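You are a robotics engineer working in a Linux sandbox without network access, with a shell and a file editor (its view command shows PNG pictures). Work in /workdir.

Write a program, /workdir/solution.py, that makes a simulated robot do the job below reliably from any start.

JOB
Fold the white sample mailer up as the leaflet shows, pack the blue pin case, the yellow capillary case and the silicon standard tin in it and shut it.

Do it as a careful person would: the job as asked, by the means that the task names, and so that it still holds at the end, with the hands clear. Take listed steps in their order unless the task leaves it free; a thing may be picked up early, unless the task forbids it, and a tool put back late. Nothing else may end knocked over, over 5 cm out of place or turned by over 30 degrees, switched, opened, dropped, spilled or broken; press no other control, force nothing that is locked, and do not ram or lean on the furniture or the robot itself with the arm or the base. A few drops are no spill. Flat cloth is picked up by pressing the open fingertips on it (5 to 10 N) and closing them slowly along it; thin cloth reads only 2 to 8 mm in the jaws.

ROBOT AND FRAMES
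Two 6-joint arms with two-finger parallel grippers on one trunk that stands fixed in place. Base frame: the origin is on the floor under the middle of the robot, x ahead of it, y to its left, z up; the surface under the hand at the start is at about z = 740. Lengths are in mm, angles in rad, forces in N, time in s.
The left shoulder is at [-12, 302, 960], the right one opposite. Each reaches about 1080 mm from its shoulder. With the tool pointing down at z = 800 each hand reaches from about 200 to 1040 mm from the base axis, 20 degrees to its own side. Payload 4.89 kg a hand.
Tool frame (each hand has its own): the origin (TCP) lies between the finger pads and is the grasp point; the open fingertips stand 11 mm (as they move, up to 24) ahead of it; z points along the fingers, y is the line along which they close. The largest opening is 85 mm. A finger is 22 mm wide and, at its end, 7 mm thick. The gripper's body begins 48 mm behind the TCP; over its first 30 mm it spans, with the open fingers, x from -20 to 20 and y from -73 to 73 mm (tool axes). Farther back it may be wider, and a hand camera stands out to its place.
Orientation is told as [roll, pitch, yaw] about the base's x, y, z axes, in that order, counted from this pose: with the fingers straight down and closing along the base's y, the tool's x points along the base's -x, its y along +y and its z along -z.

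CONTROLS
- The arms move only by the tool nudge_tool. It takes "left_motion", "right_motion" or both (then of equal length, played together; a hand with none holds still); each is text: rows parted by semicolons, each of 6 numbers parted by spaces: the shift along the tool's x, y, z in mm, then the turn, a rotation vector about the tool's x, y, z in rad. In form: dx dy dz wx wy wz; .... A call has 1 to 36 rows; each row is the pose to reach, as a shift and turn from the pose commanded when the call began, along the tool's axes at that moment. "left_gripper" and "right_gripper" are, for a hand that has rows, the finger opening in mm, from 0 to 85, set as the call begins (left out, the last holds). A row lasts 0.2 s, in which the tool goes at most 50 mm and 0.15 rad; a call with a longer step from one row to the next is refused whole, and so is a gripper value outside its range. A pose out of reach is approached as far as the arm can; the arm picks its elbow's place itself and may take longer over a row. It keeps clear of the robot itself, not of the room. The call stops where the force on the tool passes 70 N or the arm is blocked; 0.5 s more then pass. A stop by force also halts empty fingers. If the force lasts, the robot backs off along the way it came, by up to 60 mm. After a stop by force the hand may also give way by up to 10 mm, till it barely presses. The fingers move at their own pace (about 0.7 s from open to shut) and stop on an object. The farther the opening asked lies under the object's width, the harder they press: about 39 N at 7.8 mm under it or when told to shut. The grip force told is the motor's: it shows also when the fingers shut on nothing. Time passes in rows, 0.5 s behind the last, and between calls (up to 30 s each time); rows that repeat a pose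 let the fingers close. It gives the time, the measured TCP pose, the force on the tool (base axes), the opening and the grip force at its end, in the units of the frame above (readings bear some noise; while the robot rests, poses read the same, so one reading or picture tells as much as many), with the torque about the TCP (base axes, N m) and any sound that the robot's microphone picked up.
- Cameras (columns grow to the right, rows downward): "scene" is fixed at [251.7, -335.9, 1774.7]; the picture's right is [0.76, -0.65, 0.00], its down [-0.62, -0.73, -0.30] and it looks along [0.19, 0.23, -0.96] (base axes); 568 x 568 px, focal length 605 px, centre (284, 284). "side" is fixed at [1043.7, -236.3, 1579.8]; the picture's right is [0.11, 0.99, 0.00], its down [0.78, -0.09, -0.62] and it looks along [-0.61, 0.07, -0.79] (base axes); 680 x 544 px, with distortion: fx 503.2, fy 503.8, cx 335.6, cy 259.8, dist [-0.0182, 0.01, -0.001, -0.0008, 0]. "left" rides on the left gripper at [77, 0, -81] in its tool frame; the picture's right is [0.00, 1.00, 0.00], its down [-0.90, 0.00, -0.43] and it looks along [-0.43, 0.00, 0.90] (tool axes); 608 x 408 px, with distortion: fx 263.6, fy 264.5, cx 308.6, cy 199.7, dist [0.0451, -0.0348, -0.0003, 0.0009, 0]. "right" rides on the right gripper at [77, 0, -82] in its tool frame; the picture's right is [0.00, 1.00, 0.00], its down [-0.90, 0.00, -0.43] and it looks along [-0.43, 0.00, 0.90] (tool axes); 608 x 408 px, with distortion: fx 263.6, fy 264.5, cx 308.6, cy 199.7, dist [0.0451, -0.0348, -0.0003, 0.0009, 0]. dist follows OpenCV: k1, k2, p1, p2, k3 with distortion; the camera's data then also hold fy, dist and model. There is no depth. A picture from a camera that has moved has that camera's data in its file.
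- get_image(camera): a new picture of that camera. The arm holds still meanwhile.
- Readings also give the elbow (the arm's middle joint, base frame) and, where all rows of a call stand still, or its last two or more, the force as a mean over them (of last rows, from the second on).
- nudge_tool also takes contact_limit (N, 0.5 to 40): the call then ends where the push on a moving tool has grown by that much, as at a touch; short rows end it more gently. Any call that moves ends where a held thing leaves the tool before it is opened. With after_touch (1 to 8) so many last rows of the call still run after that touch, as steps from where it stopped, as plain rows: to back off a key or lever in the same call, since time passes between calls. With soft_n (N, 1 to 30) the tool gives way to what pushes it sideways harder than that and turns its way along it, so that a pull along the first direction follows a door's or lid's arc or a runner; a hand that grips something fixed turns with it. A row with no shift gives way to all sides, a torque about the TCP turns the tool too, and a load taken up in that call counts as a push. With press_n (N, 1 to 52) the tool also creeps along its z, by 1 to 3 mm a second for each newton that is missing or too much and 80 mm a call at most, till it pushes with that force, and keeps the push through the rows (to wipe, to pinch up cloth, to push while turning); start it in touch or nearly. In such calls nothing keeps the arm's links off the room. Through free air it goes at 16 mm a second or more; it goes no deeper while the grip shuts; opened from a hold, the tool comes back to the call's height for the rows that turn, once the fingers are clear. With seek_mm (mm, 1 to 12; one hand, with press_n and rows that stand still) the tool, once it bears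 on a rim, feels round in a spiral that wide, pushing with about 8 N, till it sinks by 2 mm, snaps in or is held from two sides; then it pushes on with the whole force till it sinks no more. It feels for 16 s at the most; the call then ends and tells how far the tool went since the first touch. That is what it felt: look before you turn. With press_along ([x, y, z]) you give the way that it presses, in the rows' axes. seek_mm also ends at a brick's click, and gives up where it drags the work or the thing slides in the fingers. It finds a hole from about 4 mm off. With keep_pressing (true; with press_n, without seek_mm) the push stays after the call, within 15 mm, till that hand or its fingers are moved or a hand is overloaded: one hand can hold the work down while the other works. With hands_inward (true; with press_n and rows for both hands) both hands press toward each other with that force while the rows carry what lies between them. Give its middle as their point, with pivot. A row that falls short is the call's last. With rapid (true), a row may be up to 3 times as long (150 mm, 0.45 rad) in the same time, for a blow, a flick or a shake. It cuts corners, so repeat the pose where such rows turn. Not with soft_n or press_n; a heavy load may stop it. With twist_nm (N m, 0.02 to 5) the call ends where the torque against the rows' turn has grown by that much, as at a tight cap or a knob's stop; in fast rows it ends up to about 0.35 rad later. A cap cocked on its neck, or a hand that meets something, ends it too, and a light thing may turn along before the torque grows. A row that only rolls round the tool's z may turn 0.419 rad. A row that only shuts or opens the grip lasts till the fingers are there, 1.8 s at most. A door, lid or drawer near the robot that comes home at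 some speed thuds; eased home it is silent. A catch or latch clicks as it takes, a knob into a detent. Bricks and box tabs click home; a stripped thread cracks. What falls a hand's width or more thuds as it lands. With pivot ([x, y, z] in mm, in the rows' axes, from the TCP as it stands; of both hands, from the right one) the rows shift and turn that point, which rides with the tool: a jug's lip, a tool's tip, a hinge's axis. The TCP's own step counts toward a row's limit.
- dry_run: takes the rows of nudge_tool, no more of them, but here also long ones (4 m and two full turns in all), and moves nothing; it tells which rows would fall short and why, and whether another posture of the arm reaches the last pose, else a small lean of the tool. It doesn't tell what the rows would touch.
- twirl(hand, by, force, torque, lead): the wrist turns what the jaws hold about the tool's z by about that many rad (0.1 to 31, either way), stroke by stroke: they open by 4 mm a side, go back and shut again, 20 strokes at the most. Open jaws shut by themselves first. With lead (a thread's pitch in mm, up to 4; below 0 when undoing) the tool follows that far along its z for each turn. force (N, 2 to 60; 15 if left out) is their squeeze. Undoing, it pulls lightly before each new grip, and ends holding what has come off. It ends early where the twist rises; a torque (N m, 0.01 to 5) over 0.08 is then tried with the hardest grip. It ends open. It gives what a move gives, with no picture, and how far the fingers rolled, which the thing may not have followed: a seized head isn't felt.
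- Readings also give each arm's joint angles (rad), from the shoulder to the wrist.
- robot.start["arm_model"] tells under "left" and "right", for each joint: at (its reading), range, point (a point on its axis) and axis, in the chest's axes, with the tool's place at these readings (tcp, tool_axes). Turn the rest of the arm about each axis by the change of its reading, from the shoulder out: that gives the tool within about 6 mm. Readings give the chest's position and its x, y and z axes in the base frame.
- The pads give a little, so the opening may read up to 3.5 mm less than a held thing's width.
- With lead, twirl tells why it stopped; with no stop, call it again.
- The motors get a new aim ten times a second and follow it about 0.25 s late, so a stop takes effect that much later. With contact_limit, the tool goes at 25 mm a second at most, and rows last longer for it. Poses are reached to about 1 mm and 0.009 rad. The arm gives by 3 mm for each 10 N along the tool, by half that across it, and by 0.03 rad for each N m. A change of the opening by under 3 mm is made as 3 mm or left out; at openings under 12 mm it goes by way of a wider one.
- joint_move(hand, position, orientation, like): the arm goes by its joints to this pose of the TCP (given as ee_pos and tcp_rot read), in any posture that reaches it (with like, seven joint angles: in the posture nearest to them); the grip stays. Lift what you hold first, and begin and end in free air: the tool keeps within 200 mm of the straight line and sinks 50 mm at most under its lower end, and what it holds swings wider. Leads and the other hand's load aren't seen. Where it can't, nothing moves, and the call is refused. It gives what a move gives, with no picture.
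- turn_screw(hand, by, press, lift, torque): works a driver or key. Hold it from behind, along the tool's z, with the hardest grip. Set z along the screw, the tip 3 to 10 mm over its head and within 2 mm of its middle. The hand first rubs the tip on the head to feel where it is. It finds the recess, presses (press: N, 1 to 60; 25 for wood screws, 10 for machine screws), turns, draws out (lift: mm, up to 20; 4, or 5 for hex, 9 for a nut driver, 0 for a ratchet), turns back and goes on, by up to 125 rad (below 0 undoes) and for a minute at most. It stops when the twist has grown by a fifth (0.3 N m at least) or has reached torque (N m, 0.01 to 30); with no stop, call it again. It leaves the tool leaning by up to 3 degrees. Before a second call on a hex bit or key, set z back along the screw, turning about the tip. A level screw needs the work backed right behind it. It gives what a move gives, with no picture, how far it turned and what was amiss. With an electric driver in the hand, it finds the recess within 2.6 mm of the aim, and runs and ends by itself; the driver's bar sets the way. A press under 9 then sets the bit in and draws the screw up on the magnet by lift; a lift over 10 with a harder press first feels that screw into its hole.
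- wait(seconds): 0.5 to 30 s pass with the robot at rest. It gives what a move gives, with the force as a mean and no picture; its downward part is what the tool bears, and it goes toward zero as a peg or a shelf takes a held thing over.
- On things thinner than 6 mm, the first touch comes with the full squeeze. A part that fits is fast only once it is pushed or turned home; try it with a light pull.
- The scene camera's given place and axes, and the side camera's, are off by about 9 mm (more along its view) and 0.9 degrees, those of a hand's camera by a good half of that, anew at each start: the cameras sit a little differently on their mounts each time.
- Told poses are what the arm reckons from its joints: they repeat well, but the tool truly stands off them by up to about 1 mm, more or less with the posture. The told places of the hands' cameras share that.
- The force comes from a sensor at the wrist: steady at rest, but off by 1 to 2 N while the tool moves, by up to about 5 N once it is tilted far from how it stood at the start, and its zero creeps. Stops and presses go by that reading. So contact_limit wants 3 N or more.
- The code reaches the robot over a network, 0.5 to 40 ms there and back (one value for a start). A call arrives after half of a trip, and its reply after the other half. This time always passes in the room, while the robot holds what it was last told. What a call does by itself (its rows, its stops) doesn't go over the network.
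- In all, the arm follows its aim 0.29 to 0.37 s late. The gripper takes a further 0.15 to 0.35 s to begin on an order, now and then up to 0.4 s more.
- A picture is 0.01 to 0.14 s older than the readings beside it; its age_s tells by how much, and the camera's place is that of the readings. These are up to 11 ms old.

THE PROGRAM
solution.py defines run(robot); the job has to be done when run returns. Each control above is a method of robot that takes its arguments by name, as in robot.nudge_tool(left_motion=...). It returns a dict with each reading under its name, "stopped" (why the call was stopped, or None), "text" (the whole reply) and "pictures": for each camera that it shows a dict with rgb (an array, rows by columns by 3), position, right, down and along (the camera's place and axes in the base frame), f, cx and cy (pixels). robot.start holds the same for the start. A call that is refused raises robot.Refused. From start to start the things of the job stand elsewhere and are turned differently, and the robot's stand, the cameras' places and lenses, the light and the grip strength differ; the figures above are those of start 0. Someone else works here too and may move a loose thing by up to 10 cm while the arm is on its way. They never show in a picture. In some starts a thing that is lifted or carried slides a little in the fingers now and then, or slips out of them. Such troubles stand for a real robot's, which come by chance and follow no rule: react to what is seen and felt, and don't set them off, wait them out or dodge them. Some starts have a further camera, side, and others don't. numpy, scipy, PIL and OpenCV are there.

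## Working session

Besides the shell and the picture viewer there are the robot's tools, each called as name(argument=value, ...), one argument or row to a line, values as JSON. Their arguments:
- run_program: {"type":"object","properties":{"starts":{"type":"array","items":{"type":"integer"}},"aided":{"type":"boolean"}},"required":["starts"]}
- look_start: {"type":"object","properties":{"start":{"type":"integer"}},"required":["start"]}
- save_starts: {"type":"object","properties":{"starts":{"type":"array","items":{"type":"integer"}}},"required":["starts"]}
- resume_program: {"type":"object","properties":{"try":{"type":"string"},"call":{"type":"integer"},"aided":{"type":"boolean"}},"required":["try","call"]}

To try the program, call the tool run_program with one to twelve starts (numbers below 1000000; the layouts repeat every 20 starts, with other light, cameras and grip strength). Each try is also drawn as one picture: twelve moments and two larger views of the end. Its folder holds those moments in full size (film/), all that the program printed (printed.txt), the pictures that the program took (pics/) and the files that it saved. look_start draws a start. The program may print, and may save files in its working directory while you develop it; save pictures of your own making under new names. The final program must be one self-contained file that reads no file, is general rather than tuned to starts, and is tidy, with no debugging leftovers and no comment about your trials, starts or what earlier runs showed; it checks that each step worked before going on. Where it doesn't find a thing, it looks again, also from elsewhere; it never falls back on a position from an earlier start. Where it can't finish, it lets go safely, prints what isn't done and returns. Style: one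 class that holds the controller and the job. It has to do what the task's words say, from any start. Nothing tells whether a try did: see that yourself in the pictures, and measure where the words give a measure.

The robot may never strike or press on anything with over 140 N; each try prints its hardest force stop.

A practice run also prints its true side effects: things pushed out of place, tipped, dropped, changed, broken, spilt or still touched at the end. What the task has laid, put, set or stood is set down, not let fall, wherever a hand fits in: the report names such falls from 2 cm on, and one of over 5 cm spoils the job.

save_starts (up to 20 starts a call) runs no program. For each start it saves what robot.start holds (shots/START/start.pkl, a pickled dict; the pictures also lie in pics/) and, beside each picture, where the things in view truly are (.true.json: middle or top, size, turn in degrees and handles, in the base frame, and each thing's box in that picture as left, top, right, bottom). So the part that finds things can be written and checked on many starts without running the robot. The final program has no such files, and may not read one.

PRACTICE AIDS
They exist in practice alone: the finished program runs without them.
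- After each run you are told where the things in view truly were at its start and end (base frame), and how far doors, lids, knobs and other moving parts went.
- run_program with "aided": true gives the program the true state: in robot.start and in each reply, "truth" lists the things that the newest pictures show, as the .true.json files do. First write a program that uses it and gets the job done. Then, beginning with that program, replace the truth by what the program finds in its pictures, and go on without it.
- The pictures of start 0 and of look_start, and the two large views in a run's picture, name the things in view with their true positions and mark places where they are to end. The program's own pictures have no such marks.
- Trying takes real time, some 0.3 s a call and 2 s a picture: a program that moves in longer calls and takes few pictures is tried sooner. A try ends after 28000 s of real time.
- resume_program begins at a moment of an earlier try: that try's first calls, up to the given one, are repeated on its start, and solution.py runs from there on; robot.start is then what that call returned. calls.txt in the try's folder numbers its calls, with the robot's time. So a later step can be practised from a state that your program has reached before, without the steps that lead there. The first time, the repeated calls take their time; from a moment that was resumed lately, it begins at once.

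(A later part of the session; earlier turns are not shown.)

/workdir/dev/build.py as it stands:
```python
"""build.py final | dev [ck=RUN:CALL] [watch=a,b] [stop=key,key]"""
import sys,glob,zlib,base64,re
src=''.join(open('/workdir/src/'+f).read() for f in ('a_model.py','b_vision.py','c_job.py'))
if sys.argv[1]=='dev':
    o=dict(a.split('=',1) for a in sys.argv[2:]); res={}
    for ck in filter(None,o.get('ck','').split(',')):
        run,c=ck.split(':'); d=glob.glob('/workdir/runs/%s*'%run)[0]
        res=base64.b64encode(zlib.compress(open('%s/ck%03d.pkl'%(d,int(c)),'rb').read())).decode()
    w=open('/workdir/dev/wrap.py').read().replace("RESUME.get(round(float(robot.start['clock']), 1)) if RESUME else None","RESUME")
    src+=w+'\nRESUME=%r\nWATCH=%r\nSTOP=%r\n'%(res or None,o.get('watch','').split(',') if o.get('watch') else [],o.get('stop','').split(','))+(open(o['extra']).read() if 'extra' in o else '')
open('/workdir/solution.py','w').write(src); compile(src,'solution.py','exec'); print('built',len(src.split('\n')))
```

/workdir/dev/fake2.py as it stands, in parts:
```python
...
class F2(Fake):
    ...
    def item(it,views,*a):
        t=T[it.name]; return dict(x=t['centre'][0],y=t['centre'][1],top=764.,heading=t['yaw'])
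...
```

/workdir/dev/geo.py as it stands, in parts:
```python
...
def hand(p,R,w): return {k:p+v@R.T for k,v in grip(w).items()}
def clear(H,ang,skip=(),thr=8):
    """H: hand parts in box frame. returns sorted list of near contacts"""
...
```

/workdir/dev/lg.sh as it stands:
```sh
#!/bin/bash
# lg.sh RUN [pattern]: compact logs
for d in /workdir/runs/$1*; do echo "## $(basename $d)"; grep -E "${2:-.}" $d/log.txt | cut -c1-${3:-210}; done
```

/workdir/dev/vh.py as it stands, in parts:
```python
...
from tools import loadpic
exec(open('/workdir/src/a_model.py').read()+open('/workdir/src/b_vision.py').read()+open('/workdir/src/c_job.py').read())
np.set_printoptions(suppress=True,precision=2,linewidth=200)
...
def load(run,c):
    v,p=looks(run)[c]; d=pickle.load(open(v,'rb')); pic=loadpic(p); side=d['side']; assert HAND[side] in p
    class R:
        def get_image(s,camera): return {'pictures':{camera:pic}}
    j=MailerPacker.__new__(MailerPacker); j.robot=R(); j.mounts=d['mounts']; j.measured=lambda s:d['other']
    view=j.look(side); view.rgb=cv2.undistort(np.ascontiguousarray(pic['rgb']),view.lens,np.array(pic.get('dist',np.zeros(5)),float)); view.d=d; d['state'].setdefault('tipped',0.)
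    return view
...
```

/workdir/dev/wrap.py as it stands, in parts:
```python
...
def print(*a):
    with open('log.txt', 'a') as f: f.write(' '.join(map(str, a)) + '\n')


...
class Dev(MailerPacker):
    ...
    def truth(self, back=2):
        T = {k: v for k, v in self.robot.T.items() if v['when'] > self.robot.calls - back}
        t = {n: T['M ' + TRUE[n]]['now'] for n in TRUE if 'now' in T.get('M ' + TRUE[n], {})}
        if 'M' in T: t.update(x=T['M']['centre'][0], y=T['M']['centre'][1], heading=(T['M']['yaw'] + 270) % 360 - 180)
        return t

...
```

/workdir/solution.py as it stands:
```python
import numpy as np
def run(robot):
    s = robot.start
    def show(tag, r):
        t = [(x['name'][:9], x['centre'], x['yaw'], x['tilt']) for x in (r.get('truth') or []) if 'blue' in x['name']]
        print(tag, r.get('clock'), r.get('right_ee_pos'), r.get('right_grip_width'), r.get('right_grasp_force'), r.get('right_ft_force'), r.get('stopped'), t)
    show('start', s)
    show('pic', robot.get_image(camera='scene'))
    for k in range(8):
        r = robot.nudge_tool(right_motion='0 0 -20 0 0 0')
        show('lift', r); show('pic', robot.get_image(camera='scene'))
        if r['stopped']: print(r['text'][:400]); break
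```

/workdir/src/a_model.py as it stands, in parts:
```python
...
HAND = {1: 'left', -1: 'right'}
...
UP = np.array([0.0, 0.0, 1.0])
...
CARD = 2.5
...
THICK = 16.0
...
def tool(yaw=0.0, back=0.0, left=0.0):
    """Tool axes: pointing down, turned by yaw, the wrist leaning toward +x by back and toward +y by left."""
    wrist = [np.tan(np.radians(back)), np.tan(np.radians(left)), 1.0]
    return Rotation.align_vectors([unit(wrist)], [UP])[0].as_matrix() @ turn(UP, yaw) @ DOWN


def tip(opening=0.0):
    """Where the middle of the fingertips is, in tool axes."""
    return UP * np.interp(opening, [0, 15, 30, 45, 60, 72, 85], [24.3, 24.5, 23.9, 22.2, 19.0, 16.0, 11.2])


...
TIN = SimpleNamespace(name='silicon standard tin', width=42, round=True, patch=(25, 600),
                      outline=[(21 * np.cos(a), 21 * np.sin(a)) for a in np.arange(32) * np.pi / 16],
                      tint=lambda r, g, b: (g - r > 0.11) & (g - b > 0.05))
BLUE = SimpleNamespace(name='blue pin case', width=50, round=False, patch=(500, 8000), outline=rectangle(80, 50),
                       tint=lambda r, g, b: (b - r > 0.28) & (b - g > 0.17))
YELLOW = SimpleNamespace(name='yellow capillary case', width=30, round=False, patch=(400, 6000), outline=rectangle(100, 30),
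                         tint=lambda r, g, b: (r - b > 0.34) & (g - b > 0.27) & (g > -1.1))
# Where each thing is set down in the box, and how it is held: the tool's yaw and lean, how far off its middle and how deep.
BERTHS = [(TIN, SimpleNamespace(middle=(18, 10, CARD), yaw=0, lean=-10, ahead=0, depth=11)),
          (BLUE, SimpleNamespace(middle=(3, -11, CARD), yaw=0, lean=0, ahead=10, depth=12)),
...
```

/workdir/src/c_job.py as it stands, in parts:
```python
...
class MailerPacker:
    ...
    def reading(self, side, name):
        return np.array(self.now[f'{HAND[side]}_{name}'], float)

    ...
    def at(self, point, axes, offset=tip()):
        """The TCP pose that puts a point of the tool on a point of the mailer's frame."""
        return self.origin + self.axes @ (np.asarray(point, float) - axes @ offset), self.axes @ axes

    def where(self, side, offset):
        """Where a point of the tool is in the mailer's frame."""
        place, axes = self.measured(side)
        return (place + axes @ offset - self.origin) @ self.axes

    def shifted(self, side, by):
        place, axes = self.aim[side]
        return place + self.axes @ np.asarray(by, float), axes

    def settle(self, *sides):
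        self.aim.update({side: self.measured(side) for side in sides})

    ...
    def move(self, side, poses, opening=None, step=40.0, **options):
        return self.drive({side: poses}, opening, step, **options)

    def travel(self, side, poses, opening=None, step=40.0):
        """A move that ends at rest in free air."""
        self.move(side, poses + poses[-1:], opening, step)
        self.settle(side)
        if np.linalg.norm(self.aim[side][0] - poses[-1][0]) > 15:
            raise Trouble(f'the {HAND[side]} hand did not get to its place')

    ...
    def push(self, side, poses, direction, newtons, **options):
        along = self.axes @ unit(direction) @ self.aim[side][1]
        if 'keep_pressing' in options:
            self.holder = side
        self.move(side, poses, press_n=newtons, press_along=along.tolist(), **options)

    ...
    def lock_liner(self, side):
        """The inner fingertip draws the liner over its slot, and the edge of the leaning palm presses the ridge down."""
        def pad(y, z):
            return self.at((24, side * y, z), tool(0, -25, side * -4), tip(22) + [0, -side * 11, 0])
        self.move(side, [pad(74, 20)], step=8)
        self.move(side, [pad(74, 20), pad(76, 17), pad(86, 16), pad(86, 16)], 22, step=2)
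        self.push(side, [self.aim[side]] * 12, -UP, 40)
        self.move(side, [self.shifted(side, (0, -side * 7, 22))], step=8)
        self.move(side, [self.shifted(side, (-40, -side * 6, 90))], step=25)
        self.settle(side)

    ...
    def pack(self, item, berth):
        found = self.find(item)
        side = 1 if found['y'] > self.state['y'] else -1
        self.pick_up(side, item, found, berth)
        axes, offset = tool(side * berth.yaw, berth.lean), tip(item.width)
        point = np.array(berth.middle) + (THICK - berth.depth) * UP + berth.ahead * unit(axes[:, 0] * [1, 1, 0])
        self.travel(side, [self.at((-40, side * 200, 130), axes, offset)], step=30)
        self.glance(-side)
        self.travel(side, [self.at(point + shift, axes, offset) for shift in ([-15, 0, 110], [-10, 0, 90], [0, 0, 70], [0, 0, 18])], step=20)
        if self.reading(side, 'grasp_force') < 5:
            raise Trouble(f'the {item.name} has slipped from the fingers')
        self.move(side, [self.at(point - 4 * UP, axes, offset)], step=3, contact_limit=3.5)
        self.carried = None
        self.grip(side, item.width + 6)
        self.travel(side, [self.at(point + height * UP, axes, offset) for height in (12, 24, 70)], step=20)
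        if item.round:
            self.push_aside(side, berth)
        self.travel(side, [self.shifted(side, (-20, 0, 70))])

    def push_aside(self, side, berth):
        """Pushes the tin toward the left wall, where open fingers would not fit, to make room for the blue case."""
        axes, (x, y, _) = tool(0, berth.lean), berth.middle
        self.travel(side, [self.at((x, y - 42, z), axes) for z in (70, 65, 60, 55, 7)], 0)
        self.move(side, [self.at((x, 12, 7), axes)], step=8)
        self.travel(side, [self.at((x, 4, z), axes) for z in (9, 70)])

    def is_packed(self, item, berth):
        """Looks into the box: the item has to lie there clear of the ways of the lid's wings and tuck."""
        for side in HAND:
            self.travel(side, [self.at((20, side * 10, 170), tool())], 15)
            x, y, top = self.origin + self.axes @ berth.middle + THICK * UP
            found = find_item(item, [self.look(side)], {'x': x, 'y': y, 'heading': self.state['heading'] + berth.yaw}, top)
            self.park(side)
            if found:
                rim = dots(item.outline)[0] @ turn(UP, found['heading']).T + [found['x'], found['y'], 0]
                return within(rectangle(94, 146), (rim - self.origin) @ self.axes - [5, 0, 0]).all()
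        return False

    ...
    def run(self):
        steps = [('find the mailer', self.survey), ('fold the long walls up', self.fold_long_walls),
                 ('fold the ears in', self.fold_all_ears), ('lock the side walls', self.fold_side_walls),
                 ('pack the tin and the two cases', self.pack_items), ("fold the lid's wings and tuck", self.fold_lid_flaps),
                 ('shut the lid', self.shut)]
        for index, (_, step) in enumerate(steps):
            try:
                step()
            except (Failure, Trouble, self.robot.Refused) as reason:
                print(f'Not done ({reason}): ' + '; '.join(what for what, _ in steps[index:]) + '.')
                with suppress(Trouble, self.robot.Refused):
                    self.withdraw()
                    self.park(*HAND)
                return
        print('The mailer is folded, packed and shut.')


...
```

```bash
cd /workdir; for s in 101 103 108; do echo "## $s"; awk '/^== fold_side_wall/{p=1} /^== (raise|open)/{p=0} p' runs/056_start$s/log.txt | cut -c1-200; done
```

```text
## 101
== fold_side_wall -1 c154 t361
  gll c156 t379 a0.73 415 -2 -0 
     press_down l c160 F [-11.   7.  38.] tip [12. 85.  3.] w3 
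  glr c161 t387 a0.69 419 -3 1 
     crease_ridge r c164 F [-1. -1. 14.] tip [  1. -70.  65.] w0 
     > c173 stopped in row 7 (right hand): the held thing left the tool; the commanded pose is now the measured one
     lock_liner r c174 F [-2. 17. 12.] tip [ 24. -92.  23.] w24 
     lock_liner r c174 F [-2. 17. 12.] tip [ 24. -92.  23.] w24 
     > c175 heard: click
  OBS c183 t432 a0.71 420 -7 1 Fro=88 Bac=89 lbEar=88 lfEar=89 rbEar=90 rfEar=91 rWal=89 
== fold_side_wall 1 c196 t475
  glr c198 t488 a0.65 419 -6 1 
     hold_wall r c201 F [-3. -2. 18.] tip [ -4. -84.   6.] w9 
  gll c202 t493 a0.69 418 -5 1 
     crease_ridge l c205 F [-2.  1. 12.] tip [ 1. 70. 65.] w0 
     > c214 stopped in row 6 (left hand): the held thing left the tool; the commanded pose is now the measured one
     lock_liner l c215 F [ -6. -19.  14.] tip [23. 90. 23.] w25 
     lock_liner l c215 F [ -6. -19.  14.] tip [23. 90. 23.] w25 
  OBS c224 t539 a0.65 418 -4 1 Fro=90 Bac=88 lbEar=92 lfEar=87 lWal=90 lRid=92(70) lLin=88(109) 
== fold_side_wall 1 c224 t539
  glr c226 t552 a0.59 418 -4 1 
     hold_wall r c229 F [-0. -3. 17.] tip [ -4. -85.   5.] w9 
  gll c230 t558 a0.65 418 -3 1 
     crease_ridge l c233 F [-3.  3. 15.] tip [ 1. 71. 65.] w0 
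     > c243 heard: click
  OBS c251 t600 a0.67 417 -3 1 Fro=90 Bac=89 lbEar=90 lfEar=91 lWal=89 
## 103
== fold_side_wall -1 c154 t371
  gll c156 t389 a0.72 430 -38 0 
     press_down l c160 F [-11.   6.  40.] tip [12. 85.  3.] w3 
  glr c161 t398 a0.68 432 -40 1 
     crease_ridge r c164 F [-2. -1. 14.] tip [  1. -70.  65.] w0 
     > c173 stopped in row 7 (right hand): the held thing left the tool; the commanded pose is now the measured one
     lock_liner r c174 F [-4. 21. 13.] tip [ 23. -90.  23.] w26 
     lock_liner r c174 F [-4. 21. 13.] tip [ 23. -90.  23.] w26 
  OBS c183 t444 a0.70 434 -44 1 Fro=85 Bac=88 lbEar=88 lfEar=88 rbEar=87 rfEar=92 rWal=90 rRid=92(70) rLin=88(109) 
== fold_side_wall -1 c183 t444
  gll c185 t460 a0.69 434 -43 1 
     press_down l c189 F [-9.  6. 40.] tip [12. 84.  3.] w3 
  glr c190 t469 a0.62 436 -44 2 
     crease_ridge r c193 F [  1. -26.  26.] tip [  6. -75.  70.] w0 
     > c203 heard: click
  OBS c211 t512 a0.71 437 -47 2 Fro=88 Bac=89 lbEar=88 lfEar=89 rbEar=85 rfEar=91 rWal=90 
== fold_side_wall 1 c224 t557
  glr c226 t570 a0.69 436 -47 2 
     hold_wall r c229 F [-4. -1. 21.] tip [ -4. -85.   9.] w9 
  gll c230 t576 a0.73 435 -46 2 
     crease_ridge l c233 F [-1.  1. 15.] tip [ 1. 70. 65.] w0 
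     > c242 stopped in row 6 (left hand): the held thing left the tool; the commanded pose is now the measured one
     lock_liner l c243 F [ -4. -19.  12.] tip [23. 91. 23.] w26 
     lock_liner l c243 F [ -4. -19.  12.] tip [23. 91. 23.] w26 
  OBS c252 t623 a0.66 436 -44 1 Fro=91 Bac=89 lbEar=90 lfEar=87 lWal=90 lRid=92(70) lLin=88(108) 
== fold_side_wall 1 c252 t623
  glr c254 t636 a0.62 436 -43 2 
     hold_wall r c257 F [-5. -2. 20.] tip [ -4. -85.  10.] w9 
  gll c258 t642 a0.70 436 -43 2 
     > c271 heard: click
  OBS c279 t686 a0.66 434 -39 1 Fro=90 Bac=89 lbEar=105(90) lfEar=87 lWal=89 
## 108
== fold_side_wall -1 c154 t360
  gll c156 t376 a0.67 433 13 0 
     press_down l c160 F [-9.  7. 39.] tip [12. 85.  3.] w3 
  glr c161 t384 a0.59 437 13 2 
     > c173 stopped in row 7 (right hand): the held thing left the tool; the commanded pose is now the measured one
     lock_liner r c174 F [-2. 19. 11.] tip [ 24. -91.  23.] w25 
     lock_liner r c174 F [-2. 19. 11.] tip [ 24. -91.  23.] w25 
     > c175 heard: click
  OBS c183 t430 a0.65 438 13 2 Fro=88 Bac=88 lbEar=86 lfEar=89 rbEar=85 rfEar=90 rWal=89 
== fold_side_wall 1 c196 t473
  glr c198 t486 a0.52 436 12 2 
     hold_wall r c201 F [-1. -3. 12.] tip [ -4. -85.   5.] w9 
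  gll c202 t492 a0.65 436 13 2 
     crease_ridge l c205 F [-3. -0. 15.] tip [ 1. 71. 65.] w0 
     > c214 stopped in row 7 (left hand): the held thing left the tool; the commanded pose is now the measured one
     lock_liner l c215 F [ -4. -19.  13.] tip [23. 90. 23.] w26 
     lock_liner l c215 F [ -4. -19.  13.] tip [23. 90. 23.] w26 
  OBS c224 t537 a0.61 436 17 1 Fro=91 Bac=88 lbEar=87 lfEar=88 lWal=90 lRid=92(70) lLin=88(109) 
== fold_side_wall 1 c224 t537
  glr c226 t566 a0.52 436 17 1 
     hold_wall r c229 F [ 0. -3. 12.] tip [ -3. -84.   5.] w9 
  gll c230 t573 a0.63 436 19 1 
     crease_ridge l c233 F [-5. -1. 17.] tip [ 0. 71. 65.] w0 
     > c243 heard: click
  OBS c251 t615 a0.63 435 22 1 Fro=91 Bac=89 lbEar=87 lfEar=88 lWal=89 
```

```bash
cd /workdir; cat > /tmp/x.py <<'E'

def tabinfo(self, side, tag):
    self.robot.get_image(camera='scene'); t = self.truth(1); n = HAND[side]
    w, r, l = (t.get(f'{n} {k}', np.nan) for k in ('wall', 'ridge', 'liner'))
    a = np.radians(np.cumsum([w, r, l])); L = np.array([68, 7, 66])
    print('   TAB', tag, 'w%.1f r%.1f l%.1f' % (w, r, l), 'y%.1f z%.1f' % (88 + L @ np.cos(a), 1.25 + L @ np.sin(a)), 'F', np.round(self.reading(side, 'ft_force') @ self.axes), 'tip', np.round(self.where(side, tip(22)), 1), 'w%.1f' % self.reading(side, 'grip_width'), 'g%.0f' % self.reading(side, 'grasp_force'), 'M %.1f %.1f' % (t.get('x', 0) - self.state['x'], t.get('y', 0) - self.state['y']), self.clicked)

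def lock_liner(self, side):
    def pad(y, z):
        return self.at((24, side * y, z), tool(0, -25, side * -4), tip(22) + [0, -side * 11, 0])
    tabinfo(self, side, 'rolled')
    self.move(side, [pad(74, 20)], step=8)
    tabinfo(self, side, 'leaned')
    self.move(side, [pad(74, 20), pad(76, 17), pad(86, 16), pad(86, 16)], 22, step=2)
    tabinfo(self, side, 'pulled')
    for k in range(3):
        self.push(side, [self.aim[side]] * 12, -UP, 40)
        tabinfo(self, side, 'pressed')
        if self.clicked: break
        self.move(side, [pad(86, 32)] * 2, step=4)
        tabinfo(self, side, 'raised')
        self.move(side, [pad(86, 20)] * 2, step=4)
        tabinfo(self, side, 'lowered')
    self.move(side, [self.shifted(side, (0, -side * 7, 22))], step=8)
    self.move(side, [self.shifted(side, (-40, -side * 6, 90))], step=25)
    self.settle(side)
    tabinfo(self, side, 'left')
    raise SystemExit
Dev.lock_liner = lock_liner
E
python3 dev/build.py dev ck=056_start101:196 extra=/tmp/x.py
```

```text
built 1396
```

resume_program(
  try="056_start101",
  call=196,
  aided=true,
)

```text
start 101: the program ran to its end; ended at 520 s after 27 calls; force stops 0; side effects: mailer is still touched; mailer right side is still touched; mailer right inner is still touched; picture: runs/058_start101/film.png
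truly, at the start (base frame, mm): white sample mailer middle [427.0, -56.0, 741.0], turned -79.0 degrees; blue pin case middle [477.0, -455.0, 756.0], turned -136.0 degrees; white sample mailer inside top [431.0, -56.0, 743.0], turned -79.0 degrees; yellow capillary case middle [422.0, -397.0, 756.0], turned -136.0 degrees; silicon standard tin middle [518.0, 279.0, 756.0], turned 26.0 degrees; lint-free cloth middle [667.0, -648.0, 851.0], its own corners [[762.0, -712.0, 851.0], [731.0, -558.0, 852.0], [576.0, -586.0, 853.0], [607.0, -740.0, 851.0]], 100% lying open; white sample mailer tuck flap middle [672.0, -8.0, 741.0], turned to -0.0 degrees (shut 90.0, open 0.0); white sample mailer lid middle [593.0, -24.0, 741.0], turned to -0.0 degrees (shut 90.0, open 0.0); white sample mailer left lid wing middle [573.0, 76.0, 741.0], turned to 0.0 degrees (shut 90.0, open 0.0); dispatch board middle [446.0, -423.0, 744.0], turned -136.0 degrees; mailer leaflet middle [810.0, -137.0, 873.0], turned -94.0 degrees; white sample mailer back wall middle [511.0, -40.0, 741.0], turned to -0.0 degrees (shut 90.0, open 0.0); white sample mailer left back ear middle [488.0, 65.0, 741.0], turned to 0.0 degrees (shut 90.0, open 0.0); white sample mailer right lid wing middle [612.0, -124.0, 741.0], turned to 0.0 degrees (shut 90.0, open 0.0); white sample mailer right back ear middle [530.0, -146.0, 741.0], turned to 0.0 degrees (shut 90.0, open 0.0); white sample mailer right inner wall middle [464.0, -249.0, 741.0], turned to -0.0 degrees (shut 90.0, open 0.0)
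truly, at the end (base frame, mm): white sample mailer middle [420.0, -2.0, 742.0], turned -90.0 degrees; blue pin case middle [477.0, -455.0, 756.0], turned -136.0 degrees; white sample mailer inside top [424.0, -2.0, 743.0], turned -90.0 degrees; yellow capillary case middle [422.0, -397.0, 756.0], turned -136.0 degrees; silicon standard tin middle [518.0, 279.0, 756.0], turned 26.0 degrees; white sample mailer right outer wall middle [420.0, -91.0, 776.0], turned to 89.6 degrees (shut 90.0, open 0.0); white sample mailer right inner wall middle [420.0, -84.0, 776.0], turned to 85.9 degrees (shut 90.0, open 0.0); white sample mailer right front ear middle [392.0, -87.0, 774.0], turned to 89.5 degrees (shut 90.0, open 0.0); white sample mailer right back ear middle [450.0, -87.0, 774.0], turned to 89.5 degrees (shut 90.0, open 0.0); white sample mailer right wall top middle [420.0, -87.0, 809.0], turned to 94.5 degrees (shut 90.0, open 0.0); white sample mailer left wall top middle [420.0, 83.0, 809.0], turned to 93.6 degrees (shut 90.0, open 0.0); white sample mailer left lid wing middle [474.0, 100.0, 859.0], turned to 0.1 degrees (shut 90.0, open 0.0); white sample mailer left front ear middle [392.0, 83.0, 774.0], turned to 89.5 degrees (shut 90.0, open 0.0); white sample mailer left inner wall middle [420.0, 79.0, 776.0], turned to 85.8 degrees (shut 90.0, open 0.0); white sample mailer left outer wall middle [420.0, 86.0, 776.0], turned to 89.6 degrees (shut 90.0, open 0.0); white sample mailer front wall middle [369.0, -2.0, 775.0], turned to 90.6 degrees (shut 90.0, open 0.0)
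truly, parts that move: white sample mailer tuck flap turns from 90 (shut) to 0 (open) degrees: -0 at the start, -0 to 0.1 on the way, 0.1 at the end; white sample mailer lid turns from 90 (shut) to 0 (open) degrees: -0 at the start, -0.4 to 1.1 on the way, -0.4 at the end; white sample mailer left lid wing turns from 90 (shut) to 0 (open) degrees: 0 at the start, 0 to 0.8 on the way, 0.1 at the end; white sample mailer back wall turns from 90 (shut) to 0 (open) degrees: -0 at the start, -0 to 142.2 on the way, 89 at the end; white sample mailer left back ear turns from 90 (shut) to 0 (open) degrees: 0 at the start, -12.5 to 153.7 on the way, 89.5 at the end; white sample mailer right lid wing turns from 90 (shut) to 0 (open) degrees: 0 at the start, 0 to 1.4 on the way, 0.9 at the end; white sample mailer right back ear turns from 90 (shut) to 0 (open) degrees: 0 at the start, -12.5 to 154.3 on the way, 89.5 at the end; white sample mailer right inner wall turns from 90 (shut) to 0 (open) degrees: -0 at the start, -0 to 105.5 on the way, 85.9 at the end
```

```bash
cd /workdir; dev/lg.sh 058
```

```text
## 058_start101
== fold_side_wall 1 c196 t475
  glr c198 t477 a0.64 419 -6 1 
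     hold_wall r c201 F [-1.  0. 18.] tip [ -4. -84.   6.] w9 
  gll c202 t483 a0.68 418 -4 1 
     crease_ridge l c205 F [-4.  1. 15.] tip [ 1. 71. 65.] w0 
   TAB rolled w89.2 r97.5 l64.3 y60.5 z6.0 F [-1. -8. -2.] tip [ 0.3 82.1 16.4] w35.1 g4 M 0.1 -0.0 False
   TAB leaned w89.2 r97.2 l64.8 y60.7 z6.0 F [-5. -7.  3.] tip [23.1 82.9 21.8] w35.1 g4 M 3.1 1.0 False
     > c216 stopped in row 6 (left hand): the held thing left the tool; the commanded pose is now the measured one
     lock_liner l c217 F [ -5. -19.  14.] tip [23. 90. 23.] w25 
     lock_liner l c217 F [ -5. -19.  14.] tip [23. 90. 23.] w25 
   TAB pulled w89.5 r71.9 l102.4 y74.8 z5.9 F [ -5. -19.  14.] tip [23.4 90.1 22.7] w24.9 g11 M 2.1 2.0 False
     > c219 heard: click
   TAB pressed w89.6 r94.9 l85.4 y81.4 z2.7 F [ -2. -10.  40.] tip [23.5 93.7  8.5] w22.3 g2 M 2.1 2.0 True
   TAB left w89.6 r93.6 l85.8 y80.3 z2.9 F [ 0.  1. -0.] tip [-17.5  84.3 105.1] w22.0 g0 M 2.1 2.0 True
END c223 t520
```

```bash
cd /workdir; python3 - <<'E'
s=open('/tmp/x.py').read()
s=s.replace("self.move(side, [pad(74, 20)], step=8)","self.move(side, [pad(73, 17)], step=8)")
s=s.replace("[pad(74, 20), pad(76, 17), pad(86, 16), pad(86, 16)], 22, step=2)","[pad(73, 17), pad(74, 20), pad(80, 24), pad(86, 24), pad(86, 24)], 22, step=2)")
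open('/tmp/x.py','w').write(s)
E
python3 dev/build.py dev ck=056_start101:196 extra=/tmp/x.py
```

```text
built 1396
```

resume_program(
  try="056_start101",
  call=196,
  aided=true,
)

```text
start 101: the program ran to its end; ended at 520 s after 27 calls; force stops 0; side effects: mailer is still touched; mailer right side is still touched; mailer right inner is still touched; picture: runs/059_start101/film.png
truly, at the start (base frame, mm): white sample mailer middle [427.0, -56.0, 741.0], turned -79.0 degrees; blue pin case middle [477.0, -455.0, 756.0], turned -136.0 degrees; white sample mailer inside top [431.0, -56.0, 743.0], turned -79.0 degrees; yellow capillary case middle [422.0, -397.0, 756.0], turned -136.0 degrees; silicon standard tin middle [518.0, 279.0, 756.0], turned 26.0 degrees; lint-free cloth middle [667.0, -648.0, 851.0], its own corners [[762.0, -712.0, 851.0], [731.0, -558.0, 852.0], [576.0, -586.0, 853.0], [607.0, -740.0, 851.0]], 100% lying open; white sample mailer tuck flap middle [672.0, -8.0, 741.0], turned to -0.0 degrees (shut 90.0, open 0.0); white sample mailer lid middle [593.0, -24.0, 741.0], turned to -0.0 degrees (shut 90.0, open 0.0); white sample mailer left lid wing middle [573.0, 76.0, 741.0], turned to 0.0 degrees (shut 90.0, open 0.0); dispatch board middle [446.0, -423.0, 744.0], turned -136.0 degrees; mailer leaflet middle [810.0, -137.0, 873.0], turned -94.0 degrees; white sample mailer back wall middle [511.0, -40.0, 741.0], turned to -0.0 degrees (shut 90.0, open 0.0); white sample mailer left back ear middle [488.0, 65.0, 741.0], turned to 0.0 degrees (shut 90.0, open 0.0); white sample mailer right lid wing middle [612.0, -124.0, 741.0], turned to 0.0 degrees (shut 90.0, open 0.0); white sample mailer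 right back ear middle [530.0, -146.0, 741.0], turned to 0.0 degrees (shut 90.0, open 0.0); white sample mailer right inner wall middle [464.0, -249.0, 741.0], turned to -0.0 degrees (shut 90.0, open 0.0)
truly, at the end (base frame, mm): white sample mailer middle [419.0, -3.0, 741.0], turned -89.0 degrees; blue pin case middle [477.0, -455.0, 756.0], turned -136.0 degrees; white sample mailer inside top [423.0, -3.0, 743.0], turned -89.0 degrees; yellow capillary case middle [422.0, -397.0, 756.0], turned -136.0 degrees; silicon standard tin middle [518.0, 279.0, 756.0], turned 26.0 degrees; white sample mailer right outer wall middle [420.0, -92.0, 776.0], turned to 89.6 degrees (shut 90.0, open 0.0); white sample mailer right inner wall middle [420.0, -85.0, 776.0], turned to 86.4 degrees (shut 90.0, open 0.0); white sample mailer right front ear middle [392.0, -89.0, 774.0], turned to 89.5 degrees (shut 90.0, open 0.0); white sample mailer right back ear middle [449.0, -88.0, 774.0], turned to 89.5 degrees (shut 90.0, open 0.0); white sample mailer right wall top middle [420.0, -89.0, 809.0], turned to 94.0 degrees (shut 90.0, open 0.0); white sample mailer left wall top middle [418.0, 82.0, 809.0], turned to 93.2 degrees (shut 90.0, open 0.0); white sample mailer left lid wing middle [472.0, 99.0, 859.0], turned to 0.1 degrees (shut 90.0, open 0.0); white sample mailer left front ear middle [389.0, 81.0, 774.0], turned to 89.5 degrees (shut 90.0, open 0.0); white sample mailer left inner wall middle [418.0, 78.0, 776.0], turned to 86.2 degrees (shut 90.0, open 0.0); white sample mailer left outer wall middle [418.0, 85.0, 776.0], turned to 89.6 degrees (shut 90.0, open 0.0); white sample mailer front wall middle [368.0, -4.0, 775.0], turned to 90.6 degrees (shut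 90.0, open 0.0)
truly, parts that move: white sample mailer tuck flap turns from 90 (shut) to 0 (open) degrees: -0 at the start, -0 to 0.1 on the way, 0.1 at the end; white sample mailer lid turns from 90 (shut) to 0 (open) degrees: -0 at the start, -0.4 to -0 on the way, -0.4 at the end; white sample mailer left lid wing turns from 90 (shut) to 0 (open) degrees: 0 at the start, 0 to 0.8 on the way, 0.1 at the end; white sample mailer back wall turns from 90 (shut) to 0 (open) degrees: -0 at the start, -0 to 89.2 on the way, 89.2 at the end; white sample mailer left back ear turns from 90 (shut) to 0 (open) degrees: 0 at the start, 0 to 90.1 on the way, 89.4 at the end; white sample mailer right lid wing turns from 90 (shut) to 0 (open) degrees: 0 at the start, 0 to 0.9 on the way, 0.9 at the end; white sample mailer right back ear turns from 90 (shut) to 0 (open) degrees: 0 at the start, 0 to 89.5 on the way, 89.5 at the end; white sample mailer right inner wall turns from 90 (shut) to 0 (open) degrees: -0 at the start, -0 to 86.9 on the way, 86.4 at the end
```

```bash
cd /workdir; dev/lg.sh 059
```

```text
## 059_start101
== fold_side_wall 1 c196 t475
  glr c198 t477 a0.64 419 -7 1 
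     hold_wall r c201 F [-0. -2. 18.] tip [ -4. -84.   7.] w9 
  gll c202 t483 a0.69 418 -5 1 
     crease_ridge l c205 F [-2.  2. 14.] tip [ 1. 70. 65.] w0 
   TAB rolled w89.2 r97.7 l64.2 y60.6 z6.0 F [-1. -7. -3.] tip [ 0.1 82.2 16.8] w34.8 g3 M -0.2 0.2 False
   TAB leaned w89.2 r97.6 l64.2 y60.5 z6.0 F [-3. -4.  4.] tip [23.8 81.3 19. ] w34.8 g3 M 1.8 1.2 False
     > c216 stopped in row 6 (left hand): the held thing left the tool; the commanded pose is now the measured one
   TAB pulled w90.0 r70.6 l109.5 y81.5 z5.6 F [-2. -8. -2.] tip [23.3 94.1 23.9] w22.9 g5 M 0.8 2.2 False
     > c219 heard: click
   TAB pressed w89.7 r94.9 l85.5 y81.5 z2.7 F [-2. -3. 39.] tip [22.8 93.6  8.4] w22.0 g1 M 0.8 2.2 True
   TAB left w89.6 r93.2 l86.2 y80.3 z2.9 F [1. 1. 0.] tip [-17.7  81.5 104.6] w21.5 g0 M 0.8 2.2 True
END c223 t520
```

```bash
cd /workdir; python3 - <<'E'
s=open('src/c_job.py').read()
s=s.replace('''        """The inner fingertip draws the liner over its slot, and the edge of the leaning palm presses the ridge down."""''','''        """The inner fingertip draws the liner over its slot, rising so that the tab does not jam, and the palm's edge presses it in."""''')
s=s.replace("self.move(side, [pad(74, 20)], step=8)","self.move(side, [pad(73, 17)], step=8)")
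s=s.replace("[pad(74, 20), pad(76, 17), pad(86, 16), pad(86, 16)], 22, step=2)","[pad(73, 17), pad(74, 20), pad(80, 24), pad(86, 24), pad(86, 24)], 22, step=2)")
open('src/c_job.py','w').write(s)
E
ls pics | head -50; ls pics | wc -l; ls /tmp/*.png 2>/dev/null | grep -i leaf; find . -iname "*leaf*" | head
```

```text
a.png
b.png
c.png
m0.png
m1.png
5
```

View /workdir/start0/pics/000_scene.png

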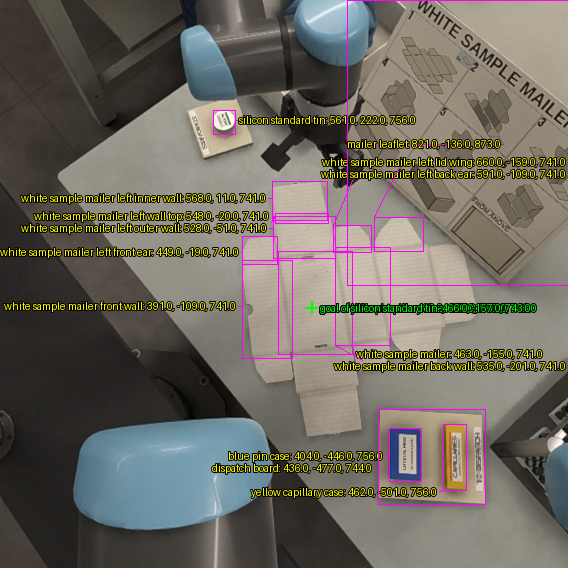

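```bash
cd /workdir; python3 - <<'E'
import json,glob,cv2,numpy as np
best=[]
for f in glob.glob('shots/*/pics/000_scene.true.json')+glob.glob('shots/*/*scene*.true.json'):
    t=json.load(open(f)); t=t if isinstance(t,list) else t.get('things',t)
    for x in t:
        if 'leaflet' in x['name']: best.append((f,x.get('box')))
for b in sorted(best)[:24]: print(b)
E
```

```text
('shots/0/pics/000_scene.true.json', [347, 0, 568, 285])
('shots/10/pics/000_scene.true.json', [357, 111, 568, 383])
('shots/11/pics/000_scene.true.json', [284, 64, 518, 251])
('shots/13/pics/000_scene.true.json', [286, 108, 508, 334])
('shots/18/pics/000_scene.true.json', [5, 128, 177, 361])
('shots/19/pics/000_scene.true.json', [239, 5, 491, 215])
('shots/3/pics/000_scene.true.json', [210, 47, 440, 199])
('shots/4/pics/000_scene.true.json', [114, 1, 356, 184])
('shots/6/pics/000_scene.true.json', [266, 63, 496, 250])
('shots/7/pics/000_scene.true.json', [176, 0, 397, 191])
('shots/8/pics/000_scene.true.json', [0, 221, 116, 482])
('shots/9/pics/000_scene.true.json', [192, 75, 386, 207])
```

```bash
cd /workdir; python3 - <<'E'
import cv2,numpy as np
ims=[]
for s,b in ((11,(284,64,518,251)),(19,(239,5,491,215))):
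    im=cv2.imread(f'shots/{s}/pics/000_scene.png')[b[1]:b[3],b[0]:b[2]]
    ims.append(cv2.resize(im,(640,520),interpolation=cv2.INTER_CUBIC))
cv2.imwrite('pics/a.png',np.hstack(ims))
E
```

```text
(no output)
```

View /workdir/pics/a.png

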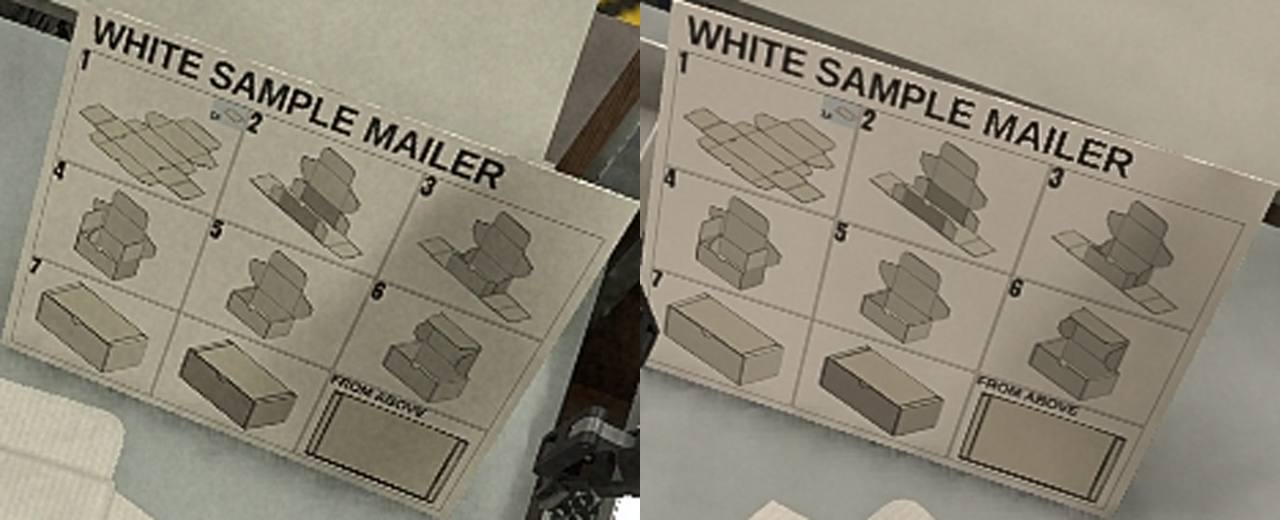

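```bash
cd /workdir; python3 - <<'E'
import json
t=json.load(open('shots/0/pics/000_scene.true.json')); t=t if isinstance(t,list) else t.get('things',t)
for x in t:
    if any(k in x['name'] for k in ('inside','case','tin','board')) or x['name']=='white sample mailer': print(x)
E
cat dev/geo.py | head -120
```

```text
{'name': 'white sample mailer', 'centre': [463.0, -155.0, 741.0], 'size': [176.0, 103.0, 3.0], 'yaw': -122.0, 'tilt': 0, 'foot_top_z': [740.0, 743.0], 'box': [278, 251, 352, 354]}
{'name': 'blue pin case', 'centre': [404.0, -446.0, 756.0], 'size': [80.0, 50.0, 16.0], 'yaw': 47.0, 'tilt': 0, 'foot_top_z': [748.0, 764.0], 'box': [389, 428, 421, 481]}
{'name': 'white sample mailer inside', 'top': [466.0, -157.0, 743.0], 'size': [132.0, 76.0], 'yaw': -122.0}
{'name': 'yellow capillary case', 'centre': [462.0, -501.0, 756.0], 'size': [100.0, 30.0, 16.0], 'yaw': 47.0, 'tilt': 0, 'foot_top_z': [748.0, 764.0], 'box': [443, 424, 466, 490]}
{'name': 'silicon standard tin', 'centre': [561.0, 222.0, 756.0], 'size': [43.0, 42.0, 16.0], 'yaw': -110.0, 'tilt': 0, 'foot_top_z': [748.0, 764.0], 'box': [213, 110, 235, 134]}
{'name': 'dispatch board', 'centre': [436.0, -477.0, 744.0], 'size': [140.0, 170.0, 8.0], 'yaw': 47.0, 'tilt': 0, 'foot_top_z': [740.0, 748.0], 'box': [378, 409, 485, 504]}
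import numpy as np, pickle, glob, json, cv2
from scipy.spatial import cKDTree
from scipy.spatial.transform import Rotation as Rot
from scipy.optimize import least_squares
def mir(p): return [(x,-y) for x,y in p]
# name: parent, hinge point (flat), fold direction (outward unit), polygon (flat)
PAN={'base':(None,None,None,[(-51.5,-88),(51.5,-88),(51.5,88),(-51.5,88)]),
 'front':('base',(-51.5,0),(-1,0),[(-51.5,-85),(-119.5,-85),(-119.5,85),(-51.5,85)]),
 'back':('base',(51.5,0),(1,0),[(51.5,-85),(119.5,-85),(119.5,85),(51.5,85)]),
 'lid':('back',(119.5,0),(1,0),[(119.5,-77),(219,-77),(219,77),(119.5,77)]),
 'tuck':('lid',(219,0),(1,0),[(219,-72),(262,-72),(275,-65),(280,-52),(280,52),(275,65),(262,72),(219,72)])}
for s,n in ((1,'L'),(-1,'R')):
    f=(lambda p:p) if s>0 else mir
    ear=[(54,84.7),(54,128),(58,132),(100,132),(115.7,105.7),(115.7,84.7)]
    PAN['be'+n]=('back',(0,s*84.7),(0,s),f(ear))
    PAN['fe'+n]=('front',(0,s*84.7),(0,s),f([(-x,y) for x,y in ear]))
    PAN['wing'+n]=('lid',(0,s*77),(0,s),f([(122,77),(126,92),(135,106),(150,124),(165,136),(193,136),(213,77)]))
    PAN['out'+n]=('base',(0,s*88),(0,s),f([(-53,88),(53,88),(53,156),(-53,156)]))
    PAN['top'+n]=('out'+n,(0,s*156),(0,s),f([(-53,156),(53,156),(53,163),(-53,163)]))
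    PAN['in'+n]=('top'+n,(0,s*163),(0,s),f([(-48,163),(48,163),(45.5,229),(-45.5,229)]))
def fk(ang):
    T={}
    for n,(par,hp,d,poly) in PAN.items():
        if par is None: T[n]=(np.eye(3),np.array([0,0,1.25])); continue
        R=Rot.from_rotvec(np.cross([*d,0],[0,0,1])*np.radians(ang.get(n,0))).as_matrix(); h=np.array([*hp,0.])
        Rp,tp=T[par]; T[n]=(Rp@R,tp+Rp@(h-R@h))
    return T
def polydist(xy,poly):
    poly=np.array(poly,float); a=poly; b=np.roll(poly,-1,0); e=b-a
    t=np.clip(((xy[:,None]-a)*e).sum(-1)/(e*e).sum(-1),0,1); d=np.linalg.norm(xy[:,None]-a-t[...,None]*e,axis=-1).min(1)
    cr=e[:,0]*(xy[:,None,1]-a[:,1])-e[:,1]*(xy[:,None,0]-a[:,0]); ins=(cr>=0).all(1)|(cr<=0).all(1)
    return np.where(ins,0,d)
def boxpts(lo,hi,d=4):
    g=[np.linspace(a,b,max(2,int(np.ceil((b-a)/d))+1)) for a,b in zip(lo,hi)]
    I=np.stack(np.meshgrid(*[np.arange(len(x)) for x in g],indexing='ij'),-1).reshape(-1,3)
    m=np.any((I==0)|(I==[len(x)-1 for x in g]),1); I=I[m]
    return np.stack([g[k][I[:,k]] for k in range(3)],1)
def link(a,b,r,hx,d=4):
    a,b=np.array(a,float),np.array(b,float); n=int(np.linalg.norm(b-a)/d)+2; P=[]
    for c in np.linspace(a,b,n):
        for t in np.linspace(0,2*np.pi,8,endpoint=False):
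            for x in np.linspace(-hx,hx,4): P.append([x,c[0]+r*np.cos(t),c[1]+r*np.sin(t)])
    return np.array(P)
def cyl(r,z0,z1,d=6):
    return np.array([[r*np.cos(t),r*np.sin(t),z] for z in np.arange(z0,z1+.1,d) for t in np.linspace(0,2*np.pi,int(2*np.pi*r/d),endpoint=False)])
_g={}
def grip(w):
    w=round(w)
    if w in _g: return _g[w]
    a=w/2-5.7; J1=np.array([13.2+a,60.9+np.sqrt(57.49**2-a*a)]); J2=J1+[18,-6.5]; tip=J1[1]+44.5
    q=np.radians(46*(1-w/85)); D=np.array([30.6,54.9])+np.array([[np.cos(q),-np.sin(q)],[np.sin(q),np.cos(q)]])@[31.5,-3.76]
    pad=boxpts([-11,w/2,tip-37.5],[11,w/2+7,tip],3); 
    rest=np.vstack([boxpts([-11,w/2+7,tip-37.5],[11,w/2+12,tip-8],4),link(J1,J2,6,13),link((w/2+10,tip-34),J2,6,13),link((w/2+9,tip-11),J2+[3,0],3,11),link(J2,D,6,13),link(D,(30.6,54.9),6,13),link((13.2,60.9),J1,6,19.5)])
    both=lambda P:np.vstack([P,P*[1,-1,1]])-[0,0,138.2]
    body=np.vstack([boxpts([-20,-37.5,60],[20,37.5,75],5),boxpts([-15,-10,75],[15,10,88],5),boxpts([-60,-22,23],[-37,22,63],5),cyl(37.5,0,60),cyl(45,-160,0,10),boxpts([20,-15,15],[70,15,30],6)])-[0,0,138.2]
    _g[w]={'pad':both(pad),'link':both(rest),'body':body,'cam':boxpts([62,-22,-117],[100,22,-78],5)}
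    return _g[w]
def hand(p,R,w): return {k:p+v@R.T for k,v in grip(w).items()}
def clear(H,ang,skip=(),thr=8):
    """H: hand parts in box frame. returns sorted list of near contacts"""
    T=fk(ang); out=[]
    for k,P in H.items():
        z=P[:,2].min()
        if z<thr and (k,'table') not in skip: out.append((round(z,1),k,'table'))
        for n,(R,t) in T.items():
            if (k,n) in skip: continue
            L=(P-t)@R; m=np.abs(L[:,2])<thr+2
            if m.any():
                d=np.hypot(polydist(L[m,:2],PAN[n][3]),L[m,2]).min()-1.25
                if d<thr: out.append((round(d,1),k,n))
    return sorted(out)
def handhand(A,B):
    a=np.vstack(list(A.values())); b=np.vstack(list(B.values())); return cKDTree(a).query(b)[0].min()
class Arm:
    def __init__(s,start,h):
        m=start['arm_model'][h]; s.i=[0,1,3,4,5,6]
        s.q0=np.array(m['at'])[s.i]; s.rng=np.array(m['range'])[s.i]; C=np.array(start['chest position'])
        s.pt=np.array(m['point'])[s.i]+C; s.ax=np.array(m['axis'])[s.i]; s.tcp=np.array(m['tcp'])+C; s.Rt=np.array(m['tool_axes']).T
    def fk(s,q):
        R=np.eye(3); t=np.zeros(3); P=[]
        for k in range(6):
            P.append(R@s.pt[k]+t); Rk=Rot.from_rotvec(s.ax[k]*(q[k]-s.q0[k])).as_matrix()
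            t=t+R@(s.pt[k]-Rk@s.pt[k]); R=R@Rk
        return R@s.tcp+t,R@s.Rt,np.array(P)
    def ik(s,p,R,q=None):
        def f(q):
            a,b,_=s.fk(q); return np.r_[(a-p)/200,Rot.from_matrix(b@R.T).as_rotvec()]
        r=least_squares(f,s.q0 if q is None else q,method='lm'); return r.x,np.linalg.norm(r.fun)
def layout(n):
    T={}
    for f in glob.glob(f'/workdir/shots/{n}/pics/*.true.json'):
        for t in json.load(open(f))['things']: T[t['name']]=t
    return pickle.load(open(f'/workdir/shots/{n}/start.pkl','rb')),T
def armpts(arm,q):
    p,R,P=arm.fk(q); w3=P[5]-100*R[:,2]; u=(P[4]-P[3])/np.linalg.norm(P[4]-P[3]); v=(w3-P[4])/np.linalg.norm(w3-P[4])
    e=P[2]+(P[1]-P[0]); seg={'upper':(P[1],e),'elbow':(e,P[2]),'fore':(P[2],P[3]),'w1':(P[3]-20*u,P[4]),'w2':(P[4]-20*v,w3),'w3':(w3-20*R[:,2],P[5]+30*R[:,2])}
    return {k:np.linspace(a,b,int(np.linalg.norm(b-a)/10)+2) for k,(a,b) in seg.items()}
def armdist(A,B):
    return min((cKDTree(a).query(b)[0].min(),i,j) for i,a in A.items() for j,b in B.items())
```

```bash
cd /workdir; cat > /tmp/g.py <<'E'
import sys; sys.path[:0]=['dev','src']
from geo import *
from a_model import tool,tip,turn,UP
ang=dict(front=90,back=90,lid=-20,outL=90,outR=90,topL=93,topR=93,inL=86,inR=86,beL=90,beR=90,feL=90,feR=90)
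def test(name,mid,yaw,lean,depth,width,ahead=0,ops=(0,6)):
    out=[]
    for o in ops:
        R=tool(yaw,lean); pt=np.array(mid,float)+(16-depth)*UP+ahead*R[:,0]*[1,1,0]
        p=pt-R@tip(width)
        out.append([c for c in clear(hand(p,R,width+o),ang,thr=12) if c[2] not in('table','base')][:3])
    print(name,mid,yaw,lean,depth,*out)
for x in (0,-5,-10,-15,-20):
    test('yellow',(x,0,18.5),90,0,7,30)
for x in (-10,-15,-20):
    test('yellow',(x,0,18.5),90,8,7,30)
for x in (18,24,28):
  for l in (-10,-15):
    test('tin',(x,0,18.5),0,l,11,42)
test('blue',(3,0,2.5),0,0,12,50,10)
test('blue',(3,-11,2.5),0,0,12,50,10)
for x in (0,-10,-18): test('yellow floor',(x,0,2.5),90,0,7,30)
E
python3 /tmp/g.py 2>&1 | sed 's/np.float64//g'
```

```text
yellow (0, 0, 18.5) 90 0 7 [((3.5), 'link', 'lid'), ((7.1), 'link', 'back'), ((7.1), 'link', 'front')] [((3.4), 'link', 'lid'), ((4.9), 'link', 'back'), ((4.9), 'link', 'front')]
yellow (-5, 0, 18.5) 90 0 7 [((2.9), 'link', 'front'), ((8.2), 'link', 'lid'), ((11.5), 'link', 'back')] [((0.3), 'link', 'front'), ((8.1), 'link', 'lid'), ((9.1), 'link', 'back')]
yellow (-10, 0, 18.5) 90 0 7 [((-1.1), 'link', 'front')] [((-1.1), 'link', 'front')]
yellow (-15, 0, 18.5) 90 0 7 [((-1.2), 'link', 'front')] [((-1.2), 'link', 'front'), ((10.3), 'pad', 'front')]
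yellow (-20, 0, 18.5) 90 0 7 [((-1.1), 'link', 'front'), ((8.3), 'pad', 'front')] [((-1.2), 'link', 'front'), ((5.3), 'pad', 'front')]
yellow (-10, 0, 18.5) 90 8 7 [((-0.9), 'link', 'lid'), ((5.7), 'link', 'front'), ((7.0), 'link', 'back')] [((-1.2), 'link', 'lid'), ((3.5), 'link', 'front'), ((4.6), 'link', 'back')]
yellow (-15, 0, 18.5) 90 8 7 [((1.1), 'link', 'front'), ((2.3), 'link', 'lid'), ((11.3), 'link', 'back')] [((-1.1), 'link', 'front'), ((2.0), 'link', 'lid'), ((9.0), 'link', 'back')]
yellow (-20, 0, 18.5) 90 8 7 [((-1.2), 'link', 'front'), ((7.0), 'link', 'lid'), ((8.5), 'pad', 'front')] [((-1.2), 'link', 'front'), ((5.6), 'pad', 'front'), ((6.7), 'link', 'lid')]
tin (18, 0, 18.5) 0 -10 11 [((11.5), 'body', 'lid')] [((11.5), 'body', 'lid')]
tin (18, 0, 18.5) 0 -15 11 [] []
tin (24, 0, 18.5) 0 -10 11 [((5.9), 'body', 'lid')] [((5.9), 'body', 'lid')]
tin (24, 0, 18.5) 0 -15 11 [] []
tin (28, 0, 18.5) 0 -10 11 [((2.1), 'body', 'lid'), ((9.7), 'link', 'back'), ((10.4), 'link', 'lid')] [((2.1), 'body', 'lid'), ((9.9), 'link', 'back'), ((10.3), 'link', 'lid')]
tin (28, 0, 18.5) 0 -15 11 [((11.6), 'pad', 'back')] [((11.8), 'pad', 'back')]
blue (3, 0, 2.5) 0 0 12 [((8.8), 'body', 'lid')] [((8.8), 'body', 'lid')]
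blue (3, -11, 2.5) 0 0 12 [((8.8), 'body', 'lid'), ((9.2), 'link', 'inR'), ((9.2), 'link', 'topR')] [((7.3), 'link', 'inR'), ((7.3), 'link', 'topR'), ((8.8), 'body', 'lid')]
yellow floor (0, 0, 2.5) 90 0 7 [((-1.2), 'link', 'lid'), ((0.6), 'link', 'back'), ((0.6), 'link', 'front')] [((-1.1), 'link', 'back'), ((-1.1), 'link', 'front'), ((-1.1), 'link', 'lid')]
yellow floor (-10, 0, 2.5) 90 0 7 [((-1.1), 'link', 'front'), ((7.4), 'link', 'lid'), ((9.7), 'link', 'back')] [((-1.1), 'link', 'front'), ((7.3), 'link', 'lid'), ((7.8), 'link', 'back')]
yellow floor (-18, 0, 2.5) 90 0 7 [((-1.2), 'link', 'front'), ((10.2), 'pad', 'front')] [((-1.2), 'link', 'front'), ((7.2), 'pad', 'front')]
```

```bash
cd /workdir; cp -r src dev/src_056; python3 - <<'E'
s=open('src/c_job.py').read()
a=s.index("    def push_aside(self, side, berth):"); b=s.index("    def is_packed(")
s=s[:a]+'''    def make_room(self, side):
        """Pushes the yellow case toward the front wall, where open fingers would not fit, to make room for the tin."""
        axes, level = tool(0, -15), CARD + THICK + 7
        self.travel(side, [self.at((x, 0, z), axes) for x, z in ((0, 120), (34, 75), (34, 55), (34, level))], 0)
        self.move(side, [self.at((6, 0, level), axes)], step=5)
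        self.travel(side, [self.at((14, 0, z), axes) for z in (level + 2, 90)])

'''+s[b:]
s=s.replace('''        if item.round:
            self.push_aside(side, berth)
''','''        if item is YELLOW:
            self.make_room(side)
''')
s=s.replace("'pack the tin and the two cases'","'pack the two cases and the tin'")
open('src/c_job.py','w').write(s)
s=open('src/a_model.py').read()
a=s.index("BERTHS = ")
s=s[:a]+'''BERTHS = [(BLUE, SimpleNamespace(middle=(2, 0, CARD), yaw=0, lean=0, ahead=10, depth=12)),
          (YELLOW, SimpleNamespace(middle=(0, 0, CARD + THICK), yaw=90, lean=0, ahead=0, depth=7)),
          (TIN, SimpleNamespace(middle=(21, 0, CARD + THICK), yaw=0, lean=-12, ahead=0, depth=10))]
'''
open('src/a_model.py','w').write(s)
E
python3 dev/build.py dev ck=056_start101:196 watch=make_room
```

```text
built 1367
```

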